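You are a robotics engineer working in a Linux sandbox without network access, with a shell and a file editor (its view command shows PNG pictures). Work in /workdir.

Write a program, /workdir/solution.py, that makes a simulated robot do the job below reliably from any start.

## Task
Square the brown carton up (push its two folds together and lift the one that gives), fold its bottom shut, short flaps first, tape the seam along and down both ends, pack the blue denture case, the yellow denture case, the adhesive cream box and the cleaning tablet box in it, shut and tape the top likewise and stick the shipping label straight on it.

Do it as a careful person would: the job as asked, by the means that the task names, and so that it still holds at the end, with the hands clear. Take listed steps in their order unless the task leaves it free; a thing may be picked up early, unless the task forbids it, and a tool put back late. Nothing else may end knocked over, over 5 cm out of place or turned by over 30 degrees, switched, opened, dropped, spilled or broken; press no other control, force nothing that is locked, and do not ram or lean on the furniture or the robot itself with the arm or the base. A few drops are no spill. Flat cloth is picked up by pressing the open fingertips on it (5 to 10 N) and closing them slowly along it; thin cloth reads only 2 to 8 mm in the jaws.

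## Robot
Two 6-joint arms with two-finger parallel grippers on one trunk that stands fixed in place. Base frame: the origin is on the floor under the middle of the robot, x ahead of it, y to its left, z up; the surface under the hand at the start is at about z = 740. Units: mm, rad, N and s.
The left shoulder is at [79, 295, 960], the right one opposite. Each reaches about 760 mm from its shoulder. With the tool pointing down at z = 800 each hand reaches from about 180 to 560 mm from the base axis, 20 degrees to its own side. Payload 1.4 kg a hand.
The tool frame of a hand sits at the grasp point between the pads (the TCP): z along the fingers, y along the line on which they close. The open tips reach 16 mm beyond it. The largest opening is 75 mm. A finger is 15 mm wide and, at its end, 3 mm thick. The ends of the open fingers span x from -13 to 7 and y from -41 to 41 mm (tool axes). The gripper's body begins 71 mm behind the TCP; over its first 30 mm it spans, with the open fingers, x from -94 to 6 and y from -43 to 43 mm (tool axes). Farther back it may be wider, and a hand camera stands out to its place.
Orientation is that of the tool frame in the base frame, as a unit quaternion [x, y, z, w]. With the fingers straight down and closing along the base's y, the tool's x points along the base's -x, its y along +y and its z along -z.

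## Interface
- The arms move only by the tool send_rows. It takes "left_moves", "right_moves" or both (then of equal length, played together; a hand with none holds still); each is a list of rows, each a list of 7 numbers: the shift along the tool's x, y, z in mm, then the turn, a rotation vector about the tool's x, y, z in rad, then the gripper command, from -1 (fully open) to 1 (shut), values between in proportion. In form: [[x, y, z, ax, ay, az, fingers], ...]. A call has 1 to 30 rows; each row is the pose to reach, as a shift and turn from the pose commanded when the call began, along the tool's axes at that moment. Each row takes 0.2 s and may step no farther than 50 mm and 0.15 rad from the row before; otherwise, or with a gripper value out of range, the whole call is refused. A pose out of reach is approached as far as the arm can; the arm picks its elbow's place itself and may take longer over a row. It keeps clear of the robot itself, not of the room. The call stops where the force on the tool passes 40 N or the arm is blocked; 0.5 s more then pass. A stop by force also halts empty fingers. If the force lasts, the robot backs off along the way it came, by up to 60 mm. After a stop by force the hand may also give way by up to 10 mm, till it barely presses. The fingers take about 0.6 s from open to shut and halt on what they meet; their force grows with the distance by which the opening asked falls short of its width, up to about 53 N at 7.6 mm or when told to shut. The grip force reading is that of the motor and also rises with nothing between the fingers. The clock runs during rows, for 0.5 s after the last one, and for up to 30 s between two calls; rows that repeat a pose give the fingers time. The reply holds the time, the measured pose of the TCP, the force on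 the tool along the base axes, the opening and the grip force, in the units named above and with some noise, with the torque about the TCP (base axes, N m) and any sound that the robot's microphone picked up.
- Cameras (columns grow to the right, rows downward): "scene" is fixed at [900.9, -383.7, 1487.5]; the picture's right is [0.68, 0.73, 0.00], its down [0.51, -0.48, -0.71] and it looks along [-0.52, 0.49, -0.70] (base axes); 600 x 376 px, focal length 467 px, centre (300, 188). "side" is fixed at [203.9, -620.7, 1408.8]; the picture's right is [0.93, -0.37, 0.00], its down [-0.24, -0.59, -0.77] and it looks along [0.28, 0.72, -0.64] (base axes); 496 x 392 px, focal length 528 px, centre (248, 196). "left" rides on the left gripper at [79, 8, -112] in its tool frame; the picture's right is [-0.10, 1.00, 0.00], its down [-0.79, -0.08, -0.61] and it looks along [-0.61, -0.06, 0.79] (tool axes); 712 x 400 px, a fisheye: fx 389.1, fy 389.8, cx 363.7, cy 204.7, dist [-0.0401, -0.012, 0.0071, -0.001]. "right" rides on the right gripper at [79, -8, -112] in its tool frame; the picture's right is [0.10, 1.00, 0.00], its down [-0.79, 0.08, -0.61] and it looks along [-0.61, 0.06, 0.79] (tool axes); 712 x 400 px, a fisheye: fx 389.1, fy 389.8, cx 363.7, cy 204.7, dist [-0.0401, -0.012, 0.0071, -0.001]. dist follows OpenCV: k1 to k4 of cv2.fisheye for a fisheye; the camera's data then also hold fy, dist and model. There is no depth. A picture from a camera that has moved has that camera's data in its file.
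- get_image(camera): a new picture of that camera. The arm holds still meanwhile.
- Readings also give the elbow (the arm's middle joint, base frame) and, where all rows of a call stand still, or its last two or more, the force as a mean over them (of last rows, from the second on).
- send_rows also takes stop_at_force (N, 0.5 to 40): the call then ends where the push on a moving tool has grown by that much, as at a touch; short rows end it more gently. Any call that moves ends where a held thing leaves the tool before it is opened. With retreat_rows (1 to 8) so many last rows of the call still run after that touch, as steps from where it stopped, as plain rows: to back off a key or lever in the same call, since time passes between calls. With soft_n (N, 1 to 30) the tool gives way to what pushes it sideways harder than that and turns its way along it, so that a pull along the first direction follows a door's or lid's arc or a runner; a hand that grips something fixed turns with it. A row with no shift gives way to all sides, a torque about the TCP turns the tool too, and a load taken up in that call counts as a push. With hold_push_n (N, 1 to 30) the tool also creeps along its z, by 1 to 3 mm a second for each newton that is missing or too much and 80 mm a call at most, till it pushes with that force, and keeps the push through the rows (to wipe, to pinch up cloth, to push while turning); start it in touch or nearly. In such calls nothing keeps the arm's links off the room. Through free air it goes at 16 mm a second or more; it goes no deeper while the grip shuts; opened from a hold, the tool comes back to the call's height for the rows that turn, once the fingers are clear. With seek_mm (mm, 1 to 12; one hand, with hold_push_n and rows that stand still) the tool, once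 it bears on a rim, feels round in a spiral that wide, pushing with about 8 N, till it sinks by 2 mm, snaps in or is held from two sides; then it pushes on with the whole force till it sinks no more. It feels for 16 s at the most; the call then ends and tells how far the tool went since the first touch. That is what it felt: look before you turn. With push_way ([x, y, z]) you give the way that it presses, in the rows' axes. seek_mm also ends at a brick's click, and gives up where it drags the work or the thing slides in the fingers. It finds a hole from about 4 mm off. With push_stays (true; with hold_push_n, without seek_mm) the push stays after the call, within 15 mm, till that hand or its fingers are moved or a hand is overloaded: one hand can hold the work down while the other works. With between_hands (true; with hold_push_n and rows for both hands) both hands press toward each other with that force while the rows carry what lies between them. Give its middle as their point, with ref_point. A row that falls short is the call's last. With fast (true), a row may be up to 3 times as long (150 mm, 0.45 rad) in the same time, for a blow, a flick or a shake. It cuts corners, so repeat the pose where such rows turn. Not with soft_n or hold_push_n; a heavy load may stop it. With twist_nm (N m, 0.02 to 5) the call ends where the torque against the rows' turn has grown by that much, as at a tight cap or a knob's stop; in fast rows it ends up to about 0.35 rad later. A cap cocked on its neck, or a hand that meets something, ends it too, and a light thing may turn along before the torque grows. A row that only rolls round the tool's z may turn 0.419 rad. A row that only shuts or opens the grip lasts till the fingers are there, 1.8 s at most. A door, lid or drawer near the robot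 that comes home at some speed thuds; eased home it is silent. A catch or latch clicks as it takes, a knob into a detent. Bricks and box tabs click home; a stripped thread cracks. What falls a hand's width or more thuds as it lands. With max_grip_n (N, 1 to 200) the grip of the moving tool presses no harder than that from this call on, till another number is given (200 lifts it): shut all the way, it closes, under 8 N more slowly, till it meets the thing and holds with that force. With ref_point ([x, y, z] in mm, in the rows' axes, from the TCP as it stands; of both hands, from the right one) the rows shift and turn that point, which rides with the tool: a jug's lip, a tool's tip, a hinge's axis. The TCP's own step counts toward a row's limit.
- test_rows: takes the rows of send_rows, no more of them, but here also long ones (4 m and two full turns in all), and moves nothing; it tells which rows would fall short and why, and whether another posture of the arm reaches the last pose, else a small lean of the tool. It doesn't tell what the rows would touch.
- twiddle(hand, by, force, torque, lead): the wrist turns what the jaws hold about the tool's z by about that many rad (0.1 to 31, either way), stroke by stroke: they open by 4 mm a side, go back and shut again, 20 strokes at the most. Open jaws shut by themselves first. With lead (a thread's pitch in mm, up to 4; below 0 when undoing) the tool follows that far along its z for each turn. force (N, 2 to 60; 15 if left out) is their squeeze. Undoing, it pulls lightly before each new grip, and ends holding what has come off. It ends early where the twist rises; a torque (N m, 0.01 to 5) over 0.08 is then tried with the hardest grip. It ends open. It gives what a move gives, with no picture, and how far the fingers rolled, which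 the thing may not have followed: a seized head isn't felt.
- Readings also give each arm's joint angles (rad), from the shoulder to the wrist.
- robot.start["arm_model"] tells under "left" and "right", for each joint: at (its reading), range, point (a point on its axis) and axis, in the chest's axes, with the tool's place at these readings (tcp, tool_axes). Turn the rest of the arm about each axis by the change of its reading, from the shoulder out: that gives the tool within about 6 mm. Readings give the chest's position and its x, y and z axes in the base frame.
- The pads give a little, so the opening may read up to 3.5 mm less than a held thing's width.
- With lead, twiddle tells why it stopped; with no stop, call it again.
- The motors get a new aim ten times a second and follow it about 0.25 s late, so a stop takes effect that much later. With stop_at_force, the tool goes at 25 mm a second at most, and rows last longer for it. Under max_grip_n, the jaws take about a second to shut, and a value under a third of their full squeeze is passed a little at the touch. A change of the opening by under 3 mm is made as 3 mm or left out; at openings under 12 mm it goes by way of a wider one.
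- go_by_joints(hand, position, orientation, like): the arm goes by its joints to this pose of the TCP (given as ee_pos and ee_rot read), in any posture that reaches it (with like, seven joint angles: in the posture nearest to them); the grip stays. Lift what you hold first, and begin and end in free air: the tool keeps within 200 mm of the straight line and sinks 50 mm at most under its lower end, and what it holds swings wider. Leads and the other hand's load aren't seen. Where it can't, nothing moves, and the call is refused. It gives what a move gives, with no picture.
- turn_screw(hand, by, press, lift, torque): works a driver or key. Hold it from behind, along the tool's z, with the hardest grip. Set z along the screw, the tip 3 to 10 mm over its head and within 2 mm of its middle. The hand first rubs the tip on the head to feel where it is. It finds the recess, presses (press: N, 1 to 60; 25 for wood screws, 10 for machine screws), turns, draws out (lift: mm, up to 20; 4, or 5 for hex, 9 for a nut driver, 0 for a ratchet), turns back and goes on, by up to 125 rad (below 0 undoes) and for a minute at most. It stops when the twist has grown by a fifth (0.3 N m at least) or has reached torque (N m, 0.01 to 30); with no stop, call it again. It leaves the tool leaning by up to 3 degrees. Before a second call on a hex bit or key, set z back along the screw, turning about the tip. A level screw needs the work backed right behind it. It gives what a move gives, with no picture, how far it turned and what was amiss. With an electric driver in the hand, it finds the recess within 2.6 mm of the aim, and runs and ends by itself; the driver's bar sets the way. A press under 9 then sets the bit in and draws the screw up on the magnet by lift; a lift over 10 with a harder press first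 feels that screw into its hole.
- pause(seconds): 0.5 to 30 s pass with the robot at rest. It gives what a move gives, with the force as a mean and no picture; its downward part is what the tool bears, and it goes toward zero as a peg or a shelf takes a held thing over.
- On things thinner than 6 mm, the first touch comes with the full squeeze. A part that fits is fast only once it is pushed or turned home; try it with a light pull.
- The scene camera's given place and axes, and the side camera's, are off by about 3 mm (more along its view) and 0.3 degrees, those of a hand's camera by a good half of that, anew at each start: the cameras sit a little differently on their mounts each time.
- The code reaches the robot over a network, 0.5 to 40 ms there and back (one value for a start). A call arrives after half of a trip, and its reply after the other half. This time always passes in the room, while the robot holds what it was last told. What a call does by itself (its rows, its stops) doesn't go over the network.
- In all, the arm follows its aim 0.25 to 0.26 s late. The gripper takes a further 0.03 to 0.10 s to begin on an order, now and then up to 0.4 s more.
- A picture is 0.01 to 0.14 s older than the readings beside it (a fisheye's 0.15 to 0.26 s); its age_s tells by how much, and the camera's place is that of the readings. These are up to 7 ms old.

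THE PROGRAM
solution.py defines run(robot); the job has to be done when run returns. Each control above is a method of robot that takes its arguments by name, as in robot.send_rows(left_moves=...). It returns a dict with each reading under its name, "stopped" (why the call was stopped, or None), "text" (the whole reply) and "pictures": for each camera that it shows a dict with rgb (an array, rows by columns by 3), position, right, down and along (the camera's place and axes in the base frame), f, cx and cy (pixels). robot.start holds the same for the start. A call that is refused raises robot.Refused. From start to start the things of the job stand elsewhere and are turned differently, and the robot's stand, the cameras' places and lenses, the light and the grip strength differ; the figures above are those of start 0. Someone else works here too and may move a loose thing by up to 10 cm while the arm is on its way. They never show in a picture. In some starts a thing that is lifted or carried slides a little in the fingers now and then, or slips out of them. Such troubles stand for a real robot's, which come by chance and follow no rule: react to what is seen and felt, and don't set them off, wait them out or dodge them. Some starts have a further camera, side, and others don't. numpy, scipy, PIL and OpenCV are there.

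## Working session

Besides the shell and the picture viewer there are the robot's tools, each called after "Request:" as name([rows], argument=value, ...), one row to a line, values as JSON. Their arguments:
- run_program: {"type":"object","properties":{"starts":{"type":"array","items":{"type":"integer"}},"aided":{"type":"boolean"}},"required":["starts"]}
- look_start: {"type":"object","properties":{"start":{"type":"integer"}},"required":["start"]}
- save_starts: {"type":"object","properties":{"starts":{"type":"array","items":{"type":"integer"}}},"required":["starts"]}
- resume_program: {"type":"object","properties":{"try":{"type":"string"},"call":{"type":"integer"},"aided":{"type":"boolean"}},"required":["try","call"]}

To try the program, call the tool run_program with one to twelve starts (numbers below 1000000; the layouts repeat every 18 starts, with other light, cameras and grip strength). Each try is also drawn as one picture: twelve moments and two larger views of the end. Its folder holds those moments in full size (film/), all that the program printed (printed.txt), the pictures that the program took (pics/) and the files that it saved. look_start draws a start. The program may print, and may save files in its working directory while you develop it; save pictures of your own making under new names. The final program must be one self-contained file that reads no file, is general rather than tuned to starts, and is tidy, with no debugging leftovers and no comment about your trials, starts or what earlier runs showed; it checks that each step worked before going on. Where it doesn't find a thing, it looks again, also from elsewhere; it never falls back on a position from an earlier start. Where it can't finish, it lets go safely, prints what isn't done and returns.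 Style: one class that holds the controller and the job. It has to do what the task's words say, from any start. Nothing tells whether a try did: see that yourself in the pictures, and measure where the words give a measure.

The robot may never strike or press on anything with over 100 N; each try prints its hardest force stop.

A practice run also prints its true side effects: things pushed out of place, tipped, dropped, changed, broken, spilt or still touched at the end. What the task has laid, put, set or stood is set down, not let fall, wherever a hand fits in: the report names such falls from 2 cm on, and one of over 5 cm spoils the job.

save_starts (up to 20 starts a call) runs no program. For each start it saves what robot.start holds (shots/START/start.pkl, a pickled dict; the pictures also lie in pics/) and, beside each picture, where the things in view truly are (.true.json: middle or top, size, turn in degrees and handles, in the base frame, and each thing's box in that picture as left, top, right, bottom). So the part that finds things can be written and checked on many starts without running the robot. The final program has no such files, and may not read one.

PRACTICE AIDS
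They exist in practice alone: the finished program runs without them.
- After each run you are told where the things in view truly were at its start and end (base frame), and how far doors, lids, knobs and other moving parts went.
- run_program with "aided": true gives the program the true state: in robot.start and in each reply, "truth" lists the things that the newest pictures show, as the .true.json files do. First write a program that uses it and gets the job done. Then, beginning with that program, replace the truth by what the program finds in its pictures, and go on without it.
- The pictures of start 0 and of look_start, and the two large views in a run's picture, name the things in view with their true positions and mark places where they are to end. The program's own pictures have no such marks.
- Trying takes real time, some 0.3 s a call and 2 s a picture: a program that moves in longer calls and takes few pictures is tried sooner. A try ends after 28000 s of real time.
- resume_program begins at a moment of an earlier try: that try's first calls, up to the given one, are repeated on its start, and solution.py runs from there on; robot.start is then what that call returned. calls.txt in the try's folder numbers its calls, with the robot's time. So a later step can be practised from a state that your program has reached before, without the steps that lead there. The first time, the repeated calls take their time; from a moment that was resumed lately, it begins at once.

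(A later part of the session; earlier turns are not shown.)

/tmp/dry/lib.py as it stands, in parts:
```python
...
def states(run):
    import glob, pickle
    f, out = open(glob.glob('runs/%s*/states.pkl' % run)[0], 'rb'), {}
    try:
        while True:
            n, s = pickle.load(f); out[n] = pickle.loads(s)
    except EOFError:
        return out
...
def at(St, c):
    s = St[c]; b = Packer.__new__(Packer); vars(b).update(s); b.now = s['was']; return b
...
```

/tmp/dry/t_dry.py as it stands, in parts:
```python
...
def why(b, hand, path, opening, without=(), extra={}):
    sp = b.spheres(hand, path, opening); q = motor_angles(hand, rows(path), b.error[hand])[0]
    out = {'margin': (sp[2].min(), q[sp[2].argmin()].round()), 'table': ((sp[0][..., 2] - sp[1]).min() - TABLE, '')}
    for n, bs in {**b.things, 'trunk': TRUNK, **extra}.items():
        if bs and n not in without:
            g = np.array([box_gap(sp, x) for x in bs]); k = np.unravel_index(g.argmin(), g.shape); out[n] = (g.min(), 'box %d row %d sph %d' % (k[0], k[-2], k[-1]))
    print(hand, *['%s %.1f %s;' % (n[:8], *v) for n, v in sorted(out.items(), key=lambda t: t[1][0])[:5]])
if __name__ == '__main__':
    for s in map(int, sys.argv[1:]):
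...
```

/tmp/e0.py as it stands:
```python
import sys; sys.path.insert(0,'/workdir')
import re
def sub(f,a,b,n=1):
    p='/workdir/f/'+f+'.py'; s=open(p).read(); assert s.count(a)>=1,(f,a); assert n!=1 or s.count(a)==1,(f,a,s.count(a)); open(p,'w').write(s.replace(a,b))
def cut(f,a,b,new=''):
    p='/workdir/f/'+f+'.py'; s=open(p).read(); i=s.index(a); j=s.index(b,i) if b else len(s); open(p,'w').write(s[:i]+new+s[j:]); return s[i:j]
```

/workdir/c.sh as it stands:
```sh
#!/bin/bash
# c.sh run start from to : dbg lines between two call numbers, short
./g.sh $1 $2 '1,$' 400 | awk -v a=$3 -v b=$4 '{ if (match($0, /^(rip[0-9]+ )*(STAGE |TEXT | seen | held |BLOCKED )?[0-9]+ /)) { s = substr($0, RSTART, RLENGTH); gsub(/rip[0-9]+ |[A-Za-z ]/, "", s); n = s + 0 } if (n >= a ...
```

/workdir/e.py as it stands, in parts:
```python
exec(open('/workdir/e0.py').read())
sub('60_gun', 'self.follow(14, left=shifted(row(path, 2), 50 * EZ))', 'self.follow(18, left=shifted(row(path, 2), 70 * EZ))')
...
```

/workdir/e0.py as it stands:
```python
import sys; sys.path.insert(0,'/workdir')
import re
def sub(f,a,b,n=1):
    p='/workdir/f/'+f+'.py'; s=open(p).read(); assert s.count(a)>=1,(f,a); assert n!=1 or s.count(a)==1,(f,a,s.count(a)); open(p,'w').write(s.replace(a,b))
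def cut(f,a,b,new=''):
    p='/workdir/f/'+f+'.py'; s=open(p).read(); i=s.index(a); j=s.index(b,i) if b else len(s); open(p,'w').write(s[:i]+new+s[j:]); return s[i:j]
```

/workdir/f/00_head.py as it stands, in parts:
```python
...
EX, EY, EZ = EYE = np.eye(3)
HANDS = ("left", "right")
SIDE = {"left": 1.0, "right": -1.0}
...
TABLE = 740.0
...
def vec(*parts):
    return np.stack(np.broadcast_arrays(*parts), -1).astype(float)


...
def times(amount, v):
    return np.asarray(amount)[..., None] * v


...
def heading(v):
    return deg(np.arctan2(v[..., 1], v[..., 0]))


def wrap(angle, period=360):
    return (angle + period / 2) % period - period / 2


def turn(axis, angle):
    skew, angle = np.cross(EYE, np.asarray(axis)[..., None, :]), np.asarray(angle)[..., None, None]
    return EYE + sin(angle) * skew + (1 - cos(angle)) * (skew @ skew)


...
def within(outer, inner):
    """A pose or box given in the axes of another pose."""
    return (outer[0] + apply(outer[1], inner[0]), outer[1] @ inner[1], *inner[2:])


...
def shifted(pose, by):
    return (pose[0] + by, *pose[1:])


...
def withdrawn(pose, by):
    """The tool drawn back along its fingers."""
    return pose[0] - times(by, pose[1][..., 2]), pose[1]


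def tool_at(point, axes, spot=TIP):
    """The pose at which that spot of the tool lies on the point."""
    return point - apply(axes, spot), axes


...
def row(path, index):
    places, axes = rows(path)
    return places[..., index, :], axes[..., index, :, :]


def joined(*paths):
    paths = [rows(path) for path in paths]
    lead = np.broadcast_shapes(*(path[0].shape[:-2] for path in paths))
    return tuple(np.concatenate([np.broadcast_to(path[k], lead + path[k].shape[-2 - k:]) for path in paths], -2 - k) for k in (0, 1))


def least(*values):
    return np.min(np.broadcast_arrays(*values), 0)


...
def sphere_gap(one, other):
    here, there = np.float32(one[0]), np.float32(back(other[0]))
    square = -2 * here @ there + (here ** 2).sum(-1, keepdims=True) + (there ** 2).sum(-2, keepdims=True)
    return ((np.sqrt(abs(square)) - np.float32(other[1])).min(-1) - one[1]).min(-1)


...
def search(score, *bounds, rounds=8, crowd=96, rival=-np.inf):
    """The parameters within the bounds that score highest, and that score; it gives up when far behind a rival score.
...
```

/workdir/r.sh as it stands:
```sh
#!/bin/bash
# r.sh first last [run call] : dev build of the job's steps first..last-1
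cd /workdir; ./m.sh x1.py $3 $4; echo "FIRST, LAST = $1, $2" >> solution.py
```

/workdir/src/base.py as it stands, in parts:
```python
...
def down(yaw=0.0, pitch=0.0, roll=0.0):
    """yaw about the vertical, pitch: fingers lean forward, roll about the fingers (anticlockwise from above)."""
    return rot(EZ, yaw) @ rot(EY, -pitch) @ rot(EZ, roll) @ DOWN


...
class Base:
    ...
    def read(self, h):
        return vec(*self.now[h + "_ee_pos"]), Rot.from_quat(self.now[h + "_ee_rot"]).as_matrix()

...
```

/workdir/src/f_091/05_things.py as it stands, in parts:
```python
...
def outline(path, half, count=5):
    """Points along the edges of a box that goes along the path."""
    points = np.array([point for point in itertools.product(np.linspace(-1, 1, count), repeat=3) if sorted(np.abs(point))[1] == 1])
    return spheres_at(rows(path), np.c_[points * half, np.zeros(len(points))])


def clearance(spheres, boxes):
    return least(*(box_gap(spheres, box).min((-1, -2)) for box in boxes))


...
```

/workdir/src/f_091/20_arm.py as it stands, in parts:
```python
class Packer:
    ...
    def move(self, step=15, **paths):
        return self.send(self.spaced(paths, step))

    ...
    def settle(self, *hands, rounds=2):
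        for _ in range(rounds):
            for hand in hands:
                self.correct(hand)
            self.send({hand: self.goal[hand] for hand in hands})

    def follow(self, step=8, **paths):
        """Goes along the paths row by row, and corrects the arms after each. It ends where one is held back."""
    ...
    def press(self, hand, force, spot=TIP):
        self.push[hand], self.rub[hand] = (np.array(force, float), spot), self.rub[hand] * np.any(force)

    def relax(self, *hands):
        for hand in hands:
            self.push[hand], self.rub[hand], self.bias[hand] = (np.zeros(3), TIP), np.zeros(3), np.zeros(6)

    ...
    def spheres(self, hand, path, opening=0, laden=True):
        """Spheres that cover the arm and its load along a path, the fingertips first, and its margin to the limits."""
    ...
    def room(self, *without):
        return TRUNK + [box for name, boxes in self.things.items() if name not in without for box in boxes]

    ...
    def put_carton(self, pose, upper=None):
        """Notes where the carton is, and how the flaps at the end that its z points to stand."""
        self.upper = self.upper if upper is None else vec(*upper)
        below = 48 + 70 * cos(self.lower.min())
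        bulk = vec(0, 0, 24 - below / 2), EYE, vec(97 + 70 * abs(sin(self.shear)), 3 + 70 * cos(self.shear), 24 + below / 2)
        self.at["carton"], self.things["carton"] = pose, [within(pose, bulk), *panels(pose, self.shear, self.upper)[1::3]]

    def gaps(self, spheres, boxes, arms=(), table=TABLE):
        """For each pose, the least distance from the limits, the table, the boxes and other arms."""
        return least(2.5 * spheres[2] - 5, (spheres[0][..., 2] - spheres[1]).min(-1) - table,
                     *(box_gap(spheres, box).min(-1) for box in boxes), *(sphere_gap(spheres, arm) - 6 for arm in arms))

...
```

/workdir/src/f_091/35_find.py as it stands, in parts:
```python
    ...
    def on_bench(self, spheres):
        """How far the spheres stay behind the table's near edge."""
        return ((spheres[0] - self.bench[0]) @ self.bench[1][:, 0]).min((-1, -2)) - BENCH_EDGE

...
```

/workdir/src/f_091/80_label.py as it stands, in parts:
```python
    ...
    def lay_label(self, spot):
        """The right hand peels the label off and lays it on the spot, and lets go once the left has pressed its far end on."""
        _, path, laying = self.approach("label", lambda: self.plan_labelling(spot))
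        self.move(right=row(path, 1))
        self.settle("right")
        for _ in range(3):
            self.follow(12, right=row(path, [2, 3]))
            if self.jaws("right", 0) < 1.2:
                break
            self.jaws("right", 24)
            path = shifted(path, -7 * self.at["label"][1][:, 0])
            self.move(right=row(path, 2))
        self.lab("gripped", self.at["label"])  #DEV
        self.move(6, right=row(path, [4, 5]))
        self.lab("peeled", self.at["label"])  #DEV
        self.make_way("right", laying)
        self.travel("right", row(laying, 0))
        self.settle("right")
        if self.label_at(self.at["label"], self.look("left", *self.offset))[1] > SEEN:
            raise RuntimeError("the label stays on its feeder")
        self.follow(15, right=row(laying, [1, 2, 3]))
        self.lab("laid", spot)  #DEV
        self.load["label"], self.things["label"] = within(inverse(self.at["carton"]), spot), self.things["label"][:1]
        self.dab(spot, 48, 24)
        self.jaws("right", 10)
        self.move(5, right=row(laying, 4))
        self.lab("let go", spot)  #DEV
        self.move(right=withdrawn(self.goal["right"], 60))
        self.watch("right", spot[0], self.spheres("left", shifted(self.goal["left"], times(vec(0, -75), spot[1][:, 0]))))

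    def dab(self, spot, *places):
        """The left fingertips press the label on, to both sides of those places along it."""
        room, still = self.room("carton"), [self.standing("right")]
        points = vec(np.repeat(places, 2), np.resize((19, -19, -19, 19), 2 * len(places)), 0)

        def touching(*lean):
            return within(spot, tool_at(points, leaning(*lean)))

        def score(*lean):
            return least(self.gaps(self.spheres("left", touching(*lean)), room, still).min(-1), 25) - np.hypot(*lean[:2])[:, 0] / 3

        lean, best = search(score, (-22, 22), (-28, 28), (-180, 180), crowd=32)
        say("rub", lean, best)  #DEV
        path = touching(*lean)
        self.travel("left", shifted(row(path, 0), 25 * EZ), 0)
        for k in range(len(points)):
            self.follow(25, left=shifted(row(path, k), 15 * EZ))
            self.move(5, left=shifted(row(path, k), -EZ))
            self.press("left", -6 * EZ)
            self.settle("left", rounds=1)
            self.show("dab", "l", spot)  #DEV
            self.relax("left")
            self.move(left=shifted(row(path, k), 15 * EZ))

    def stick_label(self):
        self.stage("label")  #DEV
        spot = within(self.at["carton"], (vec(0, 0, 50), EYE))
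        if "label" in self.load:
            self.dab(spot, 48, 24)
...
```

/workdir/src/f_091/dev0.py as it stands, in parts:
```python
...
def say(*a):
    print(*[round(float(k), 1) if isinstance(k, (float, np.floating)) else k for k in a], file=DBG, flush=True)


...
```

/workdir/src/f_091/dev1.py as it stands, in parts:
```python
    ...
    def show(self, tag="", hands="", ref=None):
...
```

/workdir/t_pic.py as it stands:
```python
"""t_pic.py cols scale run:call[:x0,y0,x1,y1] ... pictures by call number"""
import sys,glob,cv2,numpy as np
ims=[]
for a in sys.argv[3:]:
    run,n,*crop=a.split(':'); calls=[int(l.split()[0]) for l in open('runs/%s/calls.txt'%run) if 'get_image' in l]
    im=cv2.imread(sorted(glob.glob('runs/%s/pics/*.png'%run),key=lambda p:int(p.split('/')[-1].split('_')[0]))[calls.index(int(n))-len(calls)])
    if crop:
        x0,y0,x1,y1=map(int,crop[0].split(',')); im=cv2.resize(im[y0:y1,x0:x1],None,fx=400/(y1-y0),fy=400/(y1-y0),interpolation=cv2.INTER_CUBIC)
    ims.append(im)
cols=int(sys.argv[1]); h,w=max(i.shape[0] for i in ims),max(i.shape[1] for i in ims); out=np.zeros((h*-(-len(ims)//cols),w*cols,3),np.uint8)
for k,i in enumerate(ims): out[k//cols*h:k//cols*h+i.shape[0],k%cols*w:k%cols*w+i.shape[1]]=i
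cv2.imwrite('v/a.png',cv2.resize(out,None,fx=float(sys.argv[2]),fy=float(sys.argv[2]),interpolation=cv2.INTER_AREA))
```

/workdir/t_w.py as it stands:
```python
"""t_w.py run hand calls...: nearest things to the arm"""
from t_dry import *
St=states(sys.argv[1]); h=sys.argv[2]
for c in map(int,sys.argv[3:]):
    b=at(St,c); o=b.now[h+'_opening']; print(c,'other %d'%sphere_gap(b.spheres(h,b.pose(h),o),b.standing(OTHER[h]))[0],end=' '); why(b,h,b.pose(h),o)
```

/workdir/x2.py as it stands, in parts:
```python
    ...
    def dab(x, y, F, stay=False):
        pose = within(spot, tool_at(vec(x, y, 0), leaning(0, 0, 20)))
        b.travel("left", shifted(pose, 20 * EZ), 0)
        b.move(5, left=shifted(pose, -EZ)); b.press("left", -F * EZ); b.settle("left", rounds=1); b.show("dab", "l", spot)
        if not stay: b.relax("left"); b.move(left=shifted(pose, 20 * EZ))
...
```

```bash
cd /workdir && cat > e1.py <<'E'
exec(open('/workdir/e0.py').read())
sub('80_label','''and lets go once the left has pressed its far end on."""''','''and lets go while the left holds it down."""''')
sub('80_label','''        self.move(right=withdrawn(self.goal["right"], 60))
''','''        self.move(right=withdrawn(self.goal["right"], 60))
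        self.ease_off()
''')
sub('80_label','''to both sides of those places along it."""''','''to both sides of those places along it, and stay on the last."""''')
sub('80_label','''        for k in range(len(points)):
            self.follow(25, left=shifted(row(path, k), 15 * EZ))
            self.move(5, left=shifted(row(path, k), -EZ))
            self.press("left", -6 * EZ)
            self.settle("left", rounds=1)
            self.show("dab", "l", spot)  #DEV
            self.relax("left")
            self.move(left=shifted(row(path, k), 15 * EZ))
''','''        for k in range(len(points)):
            self.ease_off()
            self.follow(25, left=shifted(row(path, k), 15 * EZ))
            self.move(5, left=shifted(row(path, k), -EZ))
            self.press("left", -10 * EZ)
            self.settle("left", rounds=1)
            self.show("dab", "l", spot)  #DEV

    def ease_off(self):
        if self.push["left"][0].any():
            self.relax("left")
            self.move(left=shifted(self.goal["left"], 18 * EZ))
''')
sub('80_label','''            self.dab(spot, 48, 24)
        else:
            self.lay_label(spot)
        self.dab(spot, 0, -26, -49)
''','''            self.dab(spot, 48, 24, 0, -26, -49)
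        else:
            self.lay_label(spot)
            self.dab(spot, 0, -26, -49)
        self.ease_off()
''')
E
python3 e1.py; ./r.sh 0 11;  ./c.sh 091 102 440 470 200; python3 t_w.py 091_start102 left 451 453; ./c.sh 091 138 440 560 200
```

```text
 seen 447 carton q92 [345 208 858] 30 err [-2 -3 1] [0 0 1] shear -0.2 -2 flaps [90 90 90 90] [-11 -6 -8 -1]
STAGE 447 675s the carton doesn't turn over
pinch 30.9 [396.2 219 31.1 50.2 160.4 45.5 91.2] -21.3
 -20.1 -20.1 143.5 10.2 -3.6
travel right -10 [47 -5 -5]
travel left -2 [39 -22 -22]
TEXT 451 left hand out of reach approached as far as the arm can: row 4 (row 4: the arm would meet the robot's body; short by 4 mm and 0.052 rad)
travel left 0 [-2 -22 -22]
TEXT 453 left hand out of reach approached as far as the arm can: row 2 (row 2: the arm would meet the robot's body; short by 3 mm and 0.052 rad)
STAGE 454 698s TROUBLE the left arm is stopped on its way
TEXT 458 left hand out of reach approached as far as the arm can: row 1 (row 1: the arm would meet the robot's body; short by 13 mm and 0 rad)
 seen 468 carton q92 [345 208 858] 30 err [-1 -2 1] [0 0 2] shear -0.2 -2 flaps [90 90 90 90] [-11 -8 -8 -1]
 seen 468 gun q92
STAGE 468 720s the carton doesn't turn over
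pinch 31.2 [401.2 223.9 30.5 51 159.2 45.9 90] -21.4
 -21.1 -21.5 143.5 12.1 2.9
travel right -9 [48 -6 -6]
travel left -2 [38 -23 -23]
451 other 212 left trunk -1.2 box 2 row 0 sph 47; margin 28.2 [-18. -25. 147.  38.  61. -19.]; carton 30.7 box 0 row 0 sph 9; wall 134.1 box 0 row 0 sph 50; table 139.8 ;
453 other 212 left trunk -1.2 box 2 row 0 sph 47; margin 28.2 [-18. -25. 147.  38.  61. -19.]; carton 30.8 box 0 row 0 sph 9; wall 134.3 box 0 row 0 sph 50; table 140.0 ;
 seen 449 carton q93 [354 206 858] 32 err [0 5 1] [0 0 0] shear -0.3 +0 flaps [90 90 90 89] [0 -10 -9 -9]
STAGE 449 695s the carton doesn't turn over
pinch 31.9 [392.1 229.5 29.1 48.9 156.7 51 91.4] -13.1
 -15.6 -15.3 143.3 14.9 -4.6
travel right -9 [49 -5 -5]
travel left -2 [41 -17 -17]
TEXT 453 left hand out of reach approached as far as the arm can: row 6 (row 6: the arm would meet the robot's body; short by 3 mm and 0.052 rad)
travel left 0 [-1 -17 -17]
TEXT 455 left hand out of reach approached as far as the arm can: row 2 (row 2: the arm would meet the robot's body; short by 3 mm and 0.052 rad)
STAGE 456 718s TROUBLE the left arm is stopped on its way
TEXT 460 left hand out of reach approached as far as the arm can: row 1 (row 1: the arm would meet the robot's body; short by 12 mm and 0 rad)
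 seen 470 carton q92 [354 206 858] 32 err [0 5 1] [0 0 1] shear -0.3 +0 flaps [90 90 90 89] [0 -7 0 -6]
 seen 470 gun q92
STAGE 470 743s the carton doesn't turn over
pinch 32.1 [389 228.7 29.6 47.6 158.7 51.3 91.9] -12.3
 -15.1 -14.8 143.4 14.8 -7.0
travel right -7 [45 -5 -5]
travel left -2 [42 -16 -16]
TEXT 473 left hand out of reach approached as far as the arm can: row 7 (row 7: the arm would meet the robot's body; short by 5 mm and 0.07 rad)
travel left 0 [1 -16 -16]
TEXT 475 left hand out of reach approached as far as the arm can: row 2 (row 2: the arm would meet the robot's body; short by 3 mm and 0.052 rad)
STAGE 476 765s TROUBLE the left arm is stopped on its way
TEXT 480 left hand out of reach approached as far as the arm can: row 1 (row 1: the arm would meet the robot's body; short by 11 mm and 0 rad)
 seen 490 carton q92 [354 206 858] 32 err [0 5 1] [0 0 1] shear -0.3 +0 flaps [90 90 90 89] [0 -4 0 -5]
 seen 490 gun q92
STAGE 490 788s the carton doesn't turn over
pinch 32.3 [381.7 223.9 31.7 48 160.3 49.6 91.7] -11.5
 -13.1 -12.8 143.4 12.6 -13.7
travel right -7 [45 -5 -5]
travel left -2 [41 -15 -15]
TEXT 493 left hand out of reach approached as far as the arm can: row 5 (row 5: the arm would meet the robot's body; short by 5 mm and 0.07 rad)
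travel left 0 [2 -15 -15]
TEXT 495 left hand out of reach approached as far as the arm can: row 2 (row 2: the arm would meet the robot's body; short by 4 mm and 0.052 rad)
STAGE 496 809s TROUBLE the left arm is stopped on its way
TEXT 500 left hand out of reach approached as far as the arm can: row 1 (row 1: the arm would meet the robot's body; short by 12 mm and 0 rad)
 seen 510 carton q93 [354 206 858] 32 err [0 5 1] [0 0 1] shear -0.3 +0 flaps [90 90 90 89] [0 -6 0 -7]
 seen 510 gun q92
STAGE 510 832s the carton doesn't turn over
pinch 32.5 [389 229.9 30.7 49.8 158.3 48.6 90.9] -11.8
 -14.4 -14.8 143.4 15 -5.3
travel right -9 [45 -5 -5]
travel left -2 [41 -16 -16]
TEXT 513 left hand out of reach approached as far as the arm can: row 3 (row 3: the arm would meet the robot's body; short by 4 mm and 0.052 rad)
travel left 0 [4 -16 -16]
TEXT 515 left hand out of reach approached as far as the arm can: row 2 (row 2: the arm would meet the robot's body; short by 3 mm and 0.052 rad)
STAGE 516 854s TROUBLE the left arm is stopped on its way
TEXT 520 left hand out of reach approached as far as the arm can: row 1 (row 1: the arm would meet the robot's body; short by 13 mm and 0 rad)
STAGE 523 861s FAILED the left arm is stopped on its way
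STAGE 523 861s return gun
 seen 526 gun q93 [5.2 5.4 -0.2]
531 at gun [354 206 901] -148 |l [-67 -10 -14] e [-7 7 9] 3 F [1 0 -9]
TEXT 532 stopped in row 1 (left hand): the force on the tool passed its limit at 40 N (the readings are from after the stop); the commanded pose is now the measured one
 seen 554 gun q96 [2 5.6 0.4]
STAGE 554 905s END
```

```bash
cd /workdir && cat t_ov.py; grep get_image runs/091_start102/calls.txt | awk '$1>440 && $1<470' | tr '\n' ' '; python3 t_pic.py 2 1.3 091_start102:446 091_start102:447 091_start102:455 091_start102:456; grep -h "^pinch" -A1 runs/09[01]*/dbg.txt runs/089*/dbg.txt| grep pinch | head -90
```

```text
from t_dry import *
ims=[]
for a in sys.argv[1:]:
    s,k=map(int,a.split(':')); b=moment(s,k)
    ims.append(top({**b.things,'t':TRUNK}, text=a, x=(0,760), y=(-380,620), mm=2))
sheet(ims,3)
444 675.3 s get_image 445 675.3 s get_image 446 675.4 s get_image 447 675.4 s get_image 455 698.5 s get_image 456 698.5 s get_image 465 720.6 s get_image 466 720.6 s get_image 467 720.7 s get_image 468 720.7 s get_image pinch 16.6 [416.5 -10.6  15.1  43.4 159.   56.4 108.7] 28.8
pinch 13.4 [394.8  45.1   6.4  46.5 149.5  57.  126.5] 14.5
pinch 30.1 [390.2 221.8  29.3  52.7 156.4  47.   92.3] -24.2
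pinch 29.5 [390.6 227.9  29.   56.  153.4  47.3  92. ] -24.2
pinch 29.1 [392.  227.3  28.2  52.  154.9  49.1  92.7] -25.7
pinch 29.9 [389.  228.7  28.4  55.3 153.2  48.8  92.5] -24.4
pinch 19.8 [436.7  33.3  19.3  56.3 146.6  46.6 104.8] 20.9
pinch 18.4 [418.1  32.   19.8  57.9 150.9  48.4 108.6] 29.9
pinch 21.9 [416.7  38.   16.7  57.5 151.4  44.2 106.3] 29.6
pinch 18.0 [338.5   9.9  17.9  59.9 154.9  48.2 120.6] 29.4
pinch 14.4 [339.    3.4  14.6  59.9 156.8  46.4 114.2] 29.2
pinch 18.9 [413.1  -2.5  15.5  46.7 156.1  53.9 109.8] 28.9
pinch 15.6 [407.4  -8.8   7.1  43.3 152.5  53.8 112.8] 7.1
pinch 27.2 [365.6 236.6  26.5  48.4 144.9  51.9  92.5] -10.5
pinch 25.9 [419.  130.5  24.2  45.4 158.6  59.3  97.3] -17.2
pinch 51.2 [383.5 165.4  24.1  55.4 150.9  51.1 102.2] -18.0
pinch 21.5 [432.9  32.5  19.1  56.1 147.9  48.9 105.7] 23.6
pinch 17.5 [432.8  64.1  17.   57.1 146.4  47.8 108.1] 20.4
pinch 20.6 [426.6  61.2  18.3  58.  146.6  50.  109.1] 21.7
pinch 16.5 [403.8   7.9  16.8  57.3 153.9  53.4 116.4] 29.9
pinch 29.0 [397.3  52.4  25.5  59.9 155.7  53.  107. ] 8.1
pinch 23.4 [347.3   5.   36.   44.  164.3  60.  110.9] 23.4
pinch 19.5 [447.  -45.3  12.3  43.  155.2  44.2 111.9] 19.4
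pinch 13.1 [430.5  21.8   9.5  44.4 123.9  58.2 117.7] 29.2
pinch 19.2 [441.3  51.2   5.4  58.   98.   60.  103.3] -11.3
pinch 5.2 [420.2  52.1   5.2  53.2 127.   55.6 114.6] 30.8
pinch 30.9 [396.2 219.   31.1  50.2 160.4  45.5  91.2] -21.3
pinch 31.2 [401.2 223.9  30.5  51.  159.2  45.9  90. ] -21.4
pinch 30.1 [402.  222.6  29.1  49.2 158.5  46.4  91.8] -21.3
pinch 30.1 [403.3 224.   29.1  50.  157.3  47.1  91.1] -20.6
pinch 19.6 [425.3  19.2  20.2  56.5 148.9  47.9 106. ] 26.6
pinch 12.6 [392.5  12.4   3.4  43.  118.6  56.  132.9] 22.6
pinch 13.9 [ 423.3 -127.1   12.8   43.   100.8   56.7  108.5] -9.8
pinch 4.4 [ 389.9 -140.   -12.4   45.1  109.8   43.6  136.9] 27.8
pinch 14.6 [416.9  18.1  19.5  56.6 149.3  48.2 108.8] 28.2
pinch 16.2 [409.4   6.5  14.4  59.2 149.2  53.4 120.1] 21.9
pinch 16.6 [445.7  28.1  15.1  46.1 112.   47.4 110.8] -6.4
pinch 22.2 [424.   31.7  17.   43.7 118.   49.7 110.3] 14.5
pinch 32.2 [430.9  50.5  23.8  58.  156.   48.3 102.4] -4.8
pinch 19.8 [370.7  56.3  19.8  56.6 156.4  50.1 118.4] 33.4
pinch 28.2 [435.2  12.3  16.4  54.7 145.9  48.3 111.6] 15.0
pinch 11.0 [408.    3.    6.3  43.  123.3  55.7 125.6] 31.8
pinch 11.7 [400.3   5.9  17.1  58.1 149.4  49.9 108.8] 29.5
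pinch 13.3 [388.7 -43.5  13.5  52.  159.1  60.  116.5] 29.9
pinch 26.4 [392.4  36.3  21.4  56.8 150.7  51.6 112. ] 31.7
pinch 12.2 [337.2 -21.1  12.6  59.9 154.8  48.8 118.9] 27.3
pinch 31.9 [392.1 229.5  29.1  48.9 156.7  51.   91.4] -13.1
pinch 32.1 [389.  228.7  29.6  47.6 158.7  51.3  91.9] -12.3
pinch 32.3 [381.7 223.9  31.7  48.  160.3  49.6  91.7] -11.5
pinch 32.5 [389.  229.9  30.7  49.8 158.3  48.6  90.9] -11.8
pinch 31.9 [421.4  70.3  21.9  60.  147.7  49.4 105.7] 13.0
pinch 29.2 [318.6  43.2  10.9  59.8 155.   47.2 119.7] 23.9
pinch 28.3 [451.5   8.8  16.3  48.2 150.5  50.2 103. ] 15.1
pinch 16.9 [424.2  40.5   3.7  56.4 111.2  46.7 123. ] 20.6
pinch 27.9 [380.3  49.3  21.   52.4 157.3  46.5 114.3] 33.7
pinch 21.1 [355.5  11.1  21.2  60.  155.1  47.5 116.3] 30.4
pinch 28.5 [401.3  46.   24.2  55.  161.   49.7 106.4] 19.5
pinch 23.8 [374.2  54.7  23.1  58.6 158.3  49.  115.1] 33.5
pinch 27.1 [447.7 -77.8  11.3  44.4 154.5  50.4 111.5] 13.4
pinch 10.4 [428.    6.2   4.7  53.  108.8  44.2 130. ] 28.7
pinch 35.1 [400.1  45.9  21.2  51.3 156.9  46.1 107.5] 30.8
pinch 19.7 [381.1  49.6  19.8  57.  156.7  49.3 114.1] 34.3
pinch 29.4 [430.5  30.5  18.1  43.  158.5  53.7 106.2] 27.0
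pinch 16.9 [411.5  37.   18.7  56.3 152.1  50.  112.6] 29.8
pinch 11.0 [414.1  23.4  16.8  55.9 148.9  56.3 107.8] 25.2
pinch 13.6 [386.8  55.    4.6  44.6 150.5  56.4 125.4] 14.0
pinch 27.5 [379.9  50.2  23.7  59.6 149.7  53.4 112.1] 32.9
pinch 20.1 [385.4 -17.2  19.5  59.5 155.8  50.7 119.4] 28.3
pinch 27.0 [411.1  -3.3  18.   49.1 159.8  57.2 107.4] 27.4
pinch 15.5 [384.9   8.6   6.9  50.5 152.1  59.2 129.1] 14.5
```

View /workdir/v/a.png

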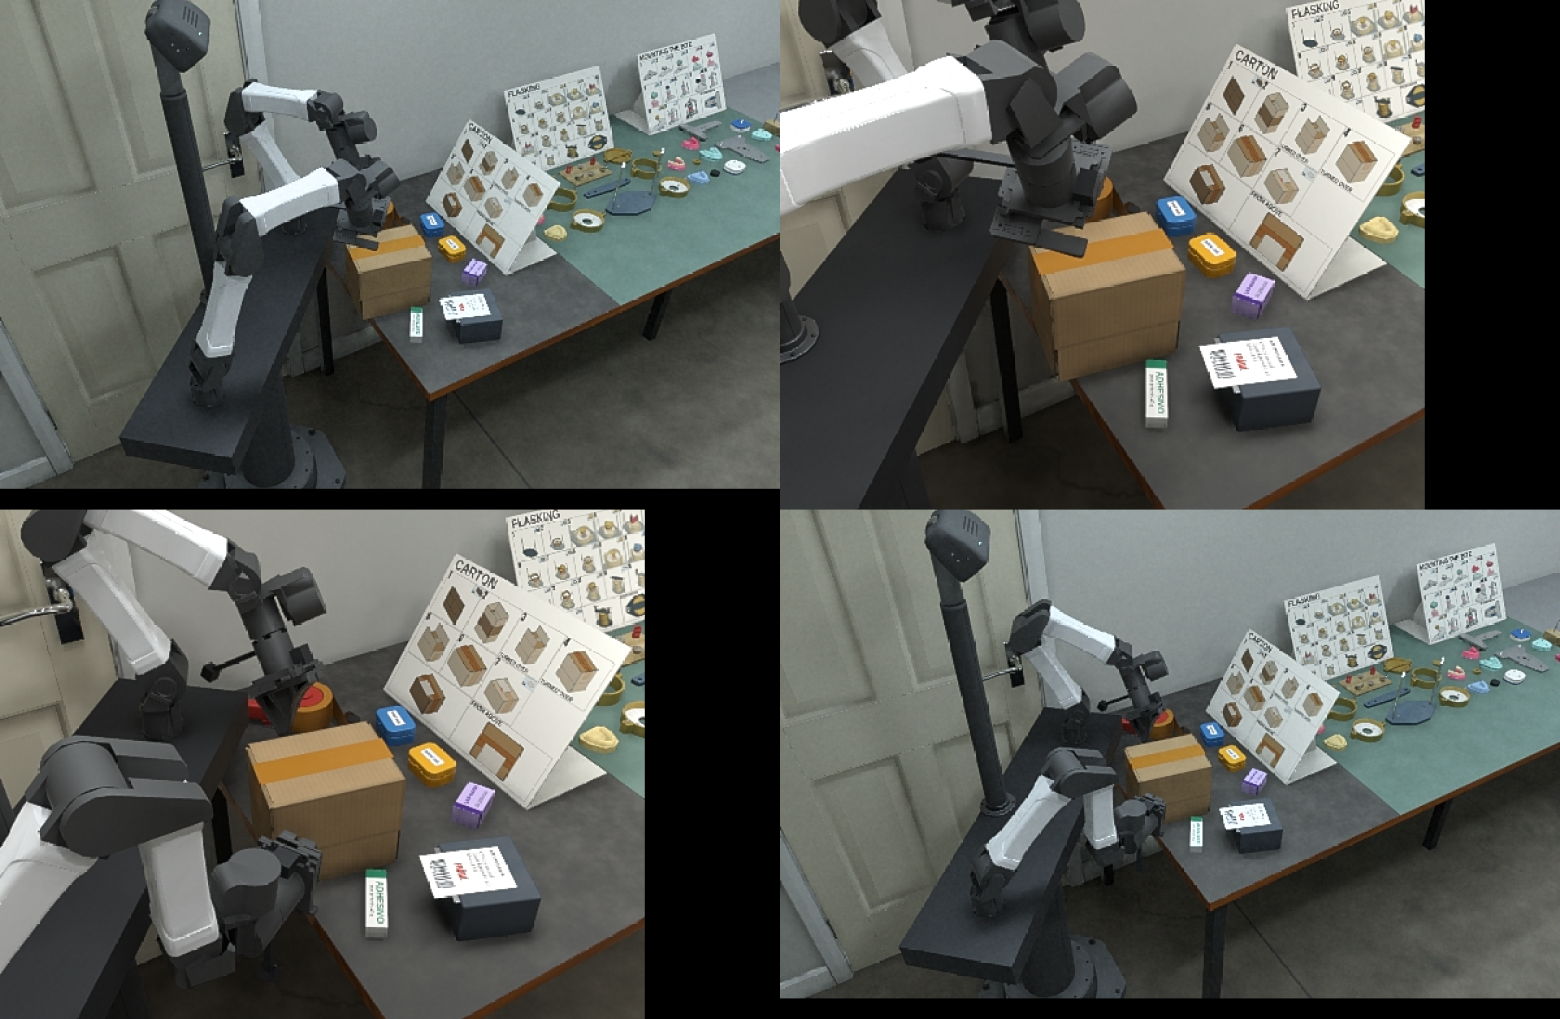

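```bash
cd /workdir && cat > t_pi.py <<'E'
from t_dry import *
def plan(self, turns=(40,90), rolls=(0,0), ups=(-5,-5), backs=(38,38), loud=False):
    (place, axes), room, share = self.at["carton"], self.room("carton"), np.linspace(0, 1, 7)
    bulk, first = (vec(0, 0, -33.5), EYE, vec(98, 73, 84.5)), wrap(heading(axes[:, 1]) - 90, 180)
    def carrying(x, y, yaw):
        across = turn(EZ, first + share * (yaw - first))
        turned = across @ turn(EY, 90 * share) @ turn(EZ, -first) @ axes
        high = TABLE + abs(turned[..., 2, :]) @ bulk[2] - turned[..., 2, :] @ bulk[0] + 8 * (share % 1 > 0)
        return vec(place[0] + share * (x - place[0]), place[1] + share * (y - place[1]), high), turned, across
    def pinching(hand, path, spot, cone, aim, sweep, roll, off=0):
        point = within((path[0], path[2] @ turn(EY, 90 * share)), (spot + times(SIDE[hand] * (73.5 + off), EY), EYE))[0]
        return tool_at(point, path[2] @ turn(EY, aim + sweep * share) @ turn(EX, SIDE[hand] * (90 - cone)) @ turn(EZ, roll))
    def score(x, y, yaw, bk, up, *ways):
        path = carrying(x, y, yaw); spot = vec(-bk, 0, up)
        P = [joined(row(pinching(hand, path, spot, *way, 25 - 11 * share), [0, 6]), pinching(hand, path, spot, *way)) for hand, way in zip(HANDS, (ways[:4], ways[4:]))]
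        arms = [self.spheres(h, p) for h, p in zip(HANDS, P)]
        rim, foot = (outline(row(within(path[:2], bulk)[:2], k), bulk[2]) for k in ([2, 4, 6], [6]))
        if len(x) == 1:
            say("   ", *(self.gaps(arm, room).min() for arm in arms), sphere_gap(*arms).min(), clearance(rim, room)[0], self.on_bench(foot)[0])
            if loud: [why(self, h, (p[0][0], p[1][0]), 0, ('carton',)) for h, p in zip(HANDS, P)]
        return least(self.gaps(arms[0], room, arms[1:]), self.gaps(arms[1], room), 30).min(-1) + least(clearance(rim, room), self.on_bench(foot) + 35, 15) \
            - ((ways[0] + ways[4]) / 10 + np.hypot(x - 380, y - place[1]) / 12 + abs(yaw - first) / 5 + (abs(ways[2]-75)+abs(ways[6]-75))/4 + (abs(ways[3])+abs(ways[7]))/3)[:, 0]
    way, best = search(score, (310, 500), (-140, 260), (-20, 45), backs, ups, *[(43, 60), (85, 200), turns, rolls] * 2, crowd=64, rounds=14)
    say("pinch", first, way, best); score(*way[:, None, None])
    return carrying(*way[:3])
if __name__=='__main__':
  for run, c in (('091_start102',447),):
    b=at(states(run),c)
    plan(b,turns=(75,75),loud=True); p=plan(b,loud=True); plan(b,rolls=(-15,15),loud=True); plan(b,ups=(-5,30),backs=(15,45),loud=True)
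    b.put_carton(row(p[:2],-1))
    print('second'); plan(b,turns=(75,75),ups=(0,0),loud=True); p=plan(b,ups=(0,0),loud=True); plan(b,ups=(-40,40),backs=(15,45),loud=True)
E
python3 t_pi.py
```

```text
pinch 26.7 [372.  211.1  30.   38.   -5.   51.7 159.5  75.    0.   53.7  95.2  75.    0. ] -15.7
    -8.9 -9.0 143.1 5.2 -28.1
left trunk -8.9 box 2 row 0 sph 47; margin -1.4 [-26.  52.  91.  89.  47.   8.]; gun 51.8 box 2 row 1 sph 48; blue den 52.7 box 0 row 1 sph 48; yellow d 58.0 box 0 row 8 sph 48;
right margin -1.6 [43. 74. 14. 71. 59. 15.]; table 16.7 ; trunk 20.9 box 0 row 2 sph 52; label 100.3 box 1 row 1 sph 9; adhesive 107.3 box 0 row 0 sph 3;
pinch 26.7 [398.1 228.6  21.2  38.   -5.   50.1 168.3  45.2   0.   44.9  96.5  74.3   0. ] -4.8
    1.5 2.2 143.5 14.0 -3.1
left trunk 1.5 box 2 row 0 sph 47; margin 2.8 [-25.  48.  82.  85.  51.   1.]; yellow d 89.4 box 0 row 1 sph 28; gun 94.1 box 2 row 1 sph 28; leaflet 98.9 box 0 row 1 sph 48;
right margin 2.9 [ 46.  41. 136. -85.  66.   4.]; table 18.0 ; trunk 37.0 box 0 row 2 sph 52; label 88.9 box 1 row 1 sph 9; adhesive 107.2 box 0 row 0 sph 3;
pinch 26.7 [393.5 223.9  23.8  38.   -5.   45.3 167.9  52.5  -0.4  47.6  95.9  74.6   3.1] -8.2
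    -1.6 -1.2 143.4 11.7 -8.2
left trunk -1.4 box 2 row 0 sph 47; margin 1.4 [-27.  50.  85.  87.  46.   2.]; gun 72.9 box 2 row 1 sph 28; blue den 82.3 box 0 row 1 sph 48; yellow d 82.4 box 0 row 8 sph 28;
right margin 1.5 [ 47.  41. 137. -86.  70.   7.]; table 17.6 ; trunk 32.0 box 0 row 2 sph 52; label 89.7 box 1 row 1 sph 9; adhesive 107.3 box 0 row 0 sph 3;
pinch 26.7 [400.6 228.9  20.6  25.8   2.8  50.2 164.2  46.2   0.   48.7  96.6  71.3   0. ] -0.2
    7.1 7.9 143.3 14.2 -1.3
left margin 5.6 [-24.  49.  81.  82.  51.   1.]; trunk 7.1 box 2 row 0 sph 47; yellow d 79.7 box 0 row 1 sph 28; leaflet 90.6 box 0 row 1 sph 48; blue den 93.8 box 0 row 1 sph 28;
right margin 5.2 [41. 66. 37. 48. 58. 25.]; table 26.7 ; trunk 40.1 box 3 row 2 sph 51; label 76.1 box 1 row 1 sph 9; adhesive 97.2 box 0 row 1 sph 3;
second
pinch 21.2 [342.  234.6  25.5  38.    0.   50.1 152.2  75.    0.   51.6 100.2  75.    0. ] 11.9
    11.2 11.6 143.2 21.8 -20.0
left margin 6.5 [-31.  55.  93.  82.  52.   1.]; trunk 11.2 box 0 row 0 sph 47; gun 19.0 box 2 row 1 sph 48; blue den 22.7 box 0 row 1 sph 48; yellow d 49.3 box 0 row 8 sph 48;
right margin 6.6 [46. 67. 40. 51. 58. 25.]; table 12.0 ; trunk 40.4 box 3 row 3 sph 51; label 64.8 box 1 row 1 sph 26; adhesive 73.2 box 0 row 0 sph 3;
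pinch 21.2 [360.2 220.2  20.1  38.    0.   52.5 157.7  57.    0.   43.2 108.6  71.7   0. ] 24.6
    26.6 26.5 143.5 18.4 -19.2
left margin 12.8 [-25.  49.  93.  75.  54.   1.]; trunk 26.6 box 0 row 0 sph 47; gun 58.4 box 2 row 1 sph 28; yellow d 65.3 box 0 row 8 sph 48; blue den 66.0 box 0 row 1 sph 48;
right margin 13.8 [41. 64. 51. 42. 49. 30.]; table 26.5 ; trunk 40.9 box 3 row 3 sph 51; label 45.5 box 1 row 1 sph 26; adhesive 70.1 box 0 row 1 sph 1;
pinch 21.2 [369.8 225.7  12.6  35.5 -14.2  53.6 165.9  40.7   0.   50.9 114.4  72.4   0. ] 22.7
    31.0 30.1 143.1 15.8 -11.9
left margin 14.5 [-22.  47.  92.  73.  57.  -5.]; trunk 31.0 box 0 row 0 sph 47; yellow d 64.2 box 0 row 1 sph 28; gun 78.5 box 2 row 1 sph 28; table 81.3 ;
right margin 14.1 [43. 63. 52. 46. 56. 39.]; table 30.1 ; trunk 40.4 box 3 row 2 sph 51; label 52.2 box 1 row 8 sph 25; adhesive 60.2 box 0 row 0 sph 3;
```

```bash
cd /workdir && for s in 103 115; do awk '/doesn.t turn over/{f=1} /long flaps don.t stay out/{if(f)exit} f' runs/091_start$s/dbg.txt | sed -E 's/ [a-zA-Z]{2,3}=-?[0-9]+//g; s/\. +/ /g; s/\[ +/[/g; s/\.\]/]/g; s/  +/ /g' | cut -c1-210 | head -30; echo; done
```

```text
STAGE 438 665s the carton doesn't turn over
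pinch 19.6 [425.3 19.2 20.2 56.5 148.9 47.9 106 ] 26.6
445 gap 146 [414.0, 56.0, 901.0] -161 t90 |l [-39 73 -7] e [-1 0 -2] 0 F [-2 -5 5] |r [-38 -74 -7] e [0 0 -2] 1 F [-1 8 1]
448 gap 147 [427.0, 51.0, 933.0] -160 t91 |l [-40 71 7] e [-2 -3 2] 1 F [0 -9 1] |r [-37 -77 6] e [1 -3 1] 1 F [2 10 -1]
450 gap 147 [439.0, 51.0, 940.0] -162 t90 |l [-35 74 14] e [0 0 -1] 1 F [0 -9 0] |r [-36 -74 15] e [0 0 0] 1 F [0 9 0]
452 gap 147 [449.0, 48.0, 935.0] -161 t89 |l [-31 73 23] e [-1 0 0] 1 F [0 -8 0] |r [-32 -74 23] e [-1 -1 0] 1 F [0 9 0]
454 gap 146 [460.0, 44.0, 919.0] -162 t89 |l [-23 72 30] e [0 -1 0] 1 F [0 -8 0] |r [-23 -74 31] e [0 -1 0] 1 F [0 9 0]
456 gap 146 [468.0, 42.0, 891.0] -160 t90 |l [-15 73 37] e [0 -1 2] 1 F [0 -8 0] |r [-14 -74 35] e [1 -1 0] 1 F [0 9 0]
458 gap 146 [468.0, 35.0, 839.0] 172 t90 |l [-6 71 42] e [-1 -2 4] 1 F [0 -8 -2] |r [-5 -75 40] e [0 -2 2] 2 F [0 9 0]
 seen 467 carton q91 [434 14 839] 70 err [1 -1 -0] [-0 0 -1] shear 0.0 -1 flaps [90 90 90 89] [0 -0 0 1]
STAGE 467 706s the carton doesn't turn over
pinch 12.6 [392.5 12.4 3.4 43 118.6 56 132.9] 22.6
474 gap 146 [2 -69 1] t90 |l [-37 74 0] e [1 0 0] 0 F [-2 -6 2] |r [-35 -73 3] e [3 0 3] 1 F [-2 7 2]
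476 gap 147 [-1 -70 1] t89 |l [-37 74 7] e [0 0 -3] 0 F [-1 -7 1] |r [-36 -73 11] e [0 0 2] 0 F [0 9 0]
478 gap 147 [-0 -72 2] t90 |l [-34 73 15] e [-1 -1 -4] 1 F [-1 -7 1] |r [-33 -74 19] e [0 -1 0] 1 F [0 8 1]
480 gap 146 [2 -72 1] t91 |l [-27 72 28] e [0 -1 1] 1 F [1 -9 0] |r [-26 -75 26] e [1 -1 -1] 1 F [-1 8 1]
482 gap 146 [2 -71 2] t91 |l [-19 73 33] e [0 -1 0] 1 F [0 -9 0] |r [-19 -74 33] e [0 -1 0] 1 F [-1 8 1]
484 gap 146 [4 -70 2] t90 |l [-10 73 38] e [0 0 1] 1 F [0 -9 -1] |r [-10 -73 37] e [0 1 0] 0 F [-1 8 1]
486 gap 146 [-1 -71 1] t89 |l [1 73 40] e [1 -1 2] 1 F [0 -9 -1] |r [0 -74 39] e [0 0 1] 1 F [-1 9 0]
MOVED 490 brown carton [4 -16 0] -2 [230, 311]
 seen 495 carton q88 [394 6 792] -178 err [-1 -1 -1] [1 -0 -1] shear 0.0 -1 flaps [90 90 0 89] [0 -0 90 1]

STAGE 441 687s the carton doesn't turn over
pinch 28.2 [435.2 12.3 16.4 54.7 145.9 48.3 111.6] 15.0
 17.8 17.5 143.2 16.4 -19.9
448 gap 148 [422.0, -4.0, 901.0] -153 t90 |l [-40 73 -4] e [-2 0 1] 1 F [0 -9 0] |r [-40 -75 -2] e [-2 -2 3] 0 F [-1 8 1]
451 gap 148 [439.0, 3.0, 922.0] -155 t90 |l [-36 72 6] e [2 -2 1] 1 F [0 -8 0] |r [-37 -76 4] e [1 -3 -1] 0 F [0 8 1]
453 gap 147 [451.0, 12.0, 927.0] -157 t89 |l [-33 72 16] e [3 -2 1] 1 F [1 -8 0] |r [-33 -75 18] e [3 -2 3] 1 F [-1 7 1]
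455 gap 147 [457.0, 16.0, 918.0] -161 t88 |l [-30 73 21] e [0 -1 -2] 1 F [0 -7 1] |r [-31 -75 23] e [0 -1 0] 1 F [0 7 1]
457 gap 146 [465.0, 20.0, 901.0] -162 t89 |l [-22 72 29] e [2 -1 -1] 1 F [0 -8 0] |r [-21 -74 30] e [2 -1 -1] 1 F [-1 7 2]
459 gap 147 [469.0, 23.0, 875.0] -168 t89 |l [-15 72 34] e [0 -2 -2] 1 F [0 -7 0] |r [-13 -75 34] e [2 -2 -1] 1 F [0 8 1]
461 gap 145 [-1 -72 1] t90 |l [-6 70 43] e [-1 -4 5] 1 F [0 -7 -1] |r [-3 -76 39] e [2 -2 1] 1 F [1 8 1]
 seen 470 carton q91 [443 5 839] 110 err [2 -2 -0] [-1 -0 -1] shear -0.5 +1 flaps [90 90 90 90] [0 -0 0 0]
STAGE 470 729s the carton doesn't turn over
pinch 11.0 [408 3 6.3 43 123.3 55.7 125.6] 31.8
477 gap 147 [0 -69 1] t90 |l [-37 73 1] e [1 0 1] 0 F [0 -9 0] |r [-40 -74 -2] e [-2 0 -2] 0 F [-2 7 1]
479 gap 146 [1 -69 0] t91 |l [-36 72 10] e [1 -1 0] 1 F [0 -9 0] |r [-39 -74 7] e [-2 -1 -3] 1 F [-1 7 2]
481 gap 147 [4 -70 3] t91 |l [-32 71 20] e [1 -3 1] 1 F [0 -9 0] |r [-34 -76 18] e [-1 -3 -1] 1 F [1 9 1]
483 gap 147 [6 -70 6] t89 |l [-26 73 25] e [1 -1 -1] 1 F [0 -8 0] |r [-28 -75 30] e [-1 -1 3] 1 F [1 9 0]
485 gap 147 [10 -69 1] t91 |l [-18 72 32] e [1 -2 -1] 1 F [0 -9 0] |r [-19 -75 32] e [0 -2 -1] 1 F [1 9 1]
487 gap 147 [12 -70 3] t90 |l [-8 72 37] e [2 -1 0] 1 F [-1 -9 0] |r [-8 -75 40] e [1 -1 3] 1 F [0 9 0]
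489 gap 147 [3 -69 -1] t91 |l [-1 73 37] e [-1 -1 -1] 1 F [0 -9 0] |r [1 -75 40] e [1 -1 2] 1 F [0 9 -1]
MOVED 493 brown carton [11 -23 0] -4 [224, 313]
 seen 498 carton q87 [414 -5 791] -175 err [1 -4 0] [0 -0 1] shear -0.5 +1 flaps [90 90 0 90] [0 -0 90 0]
```

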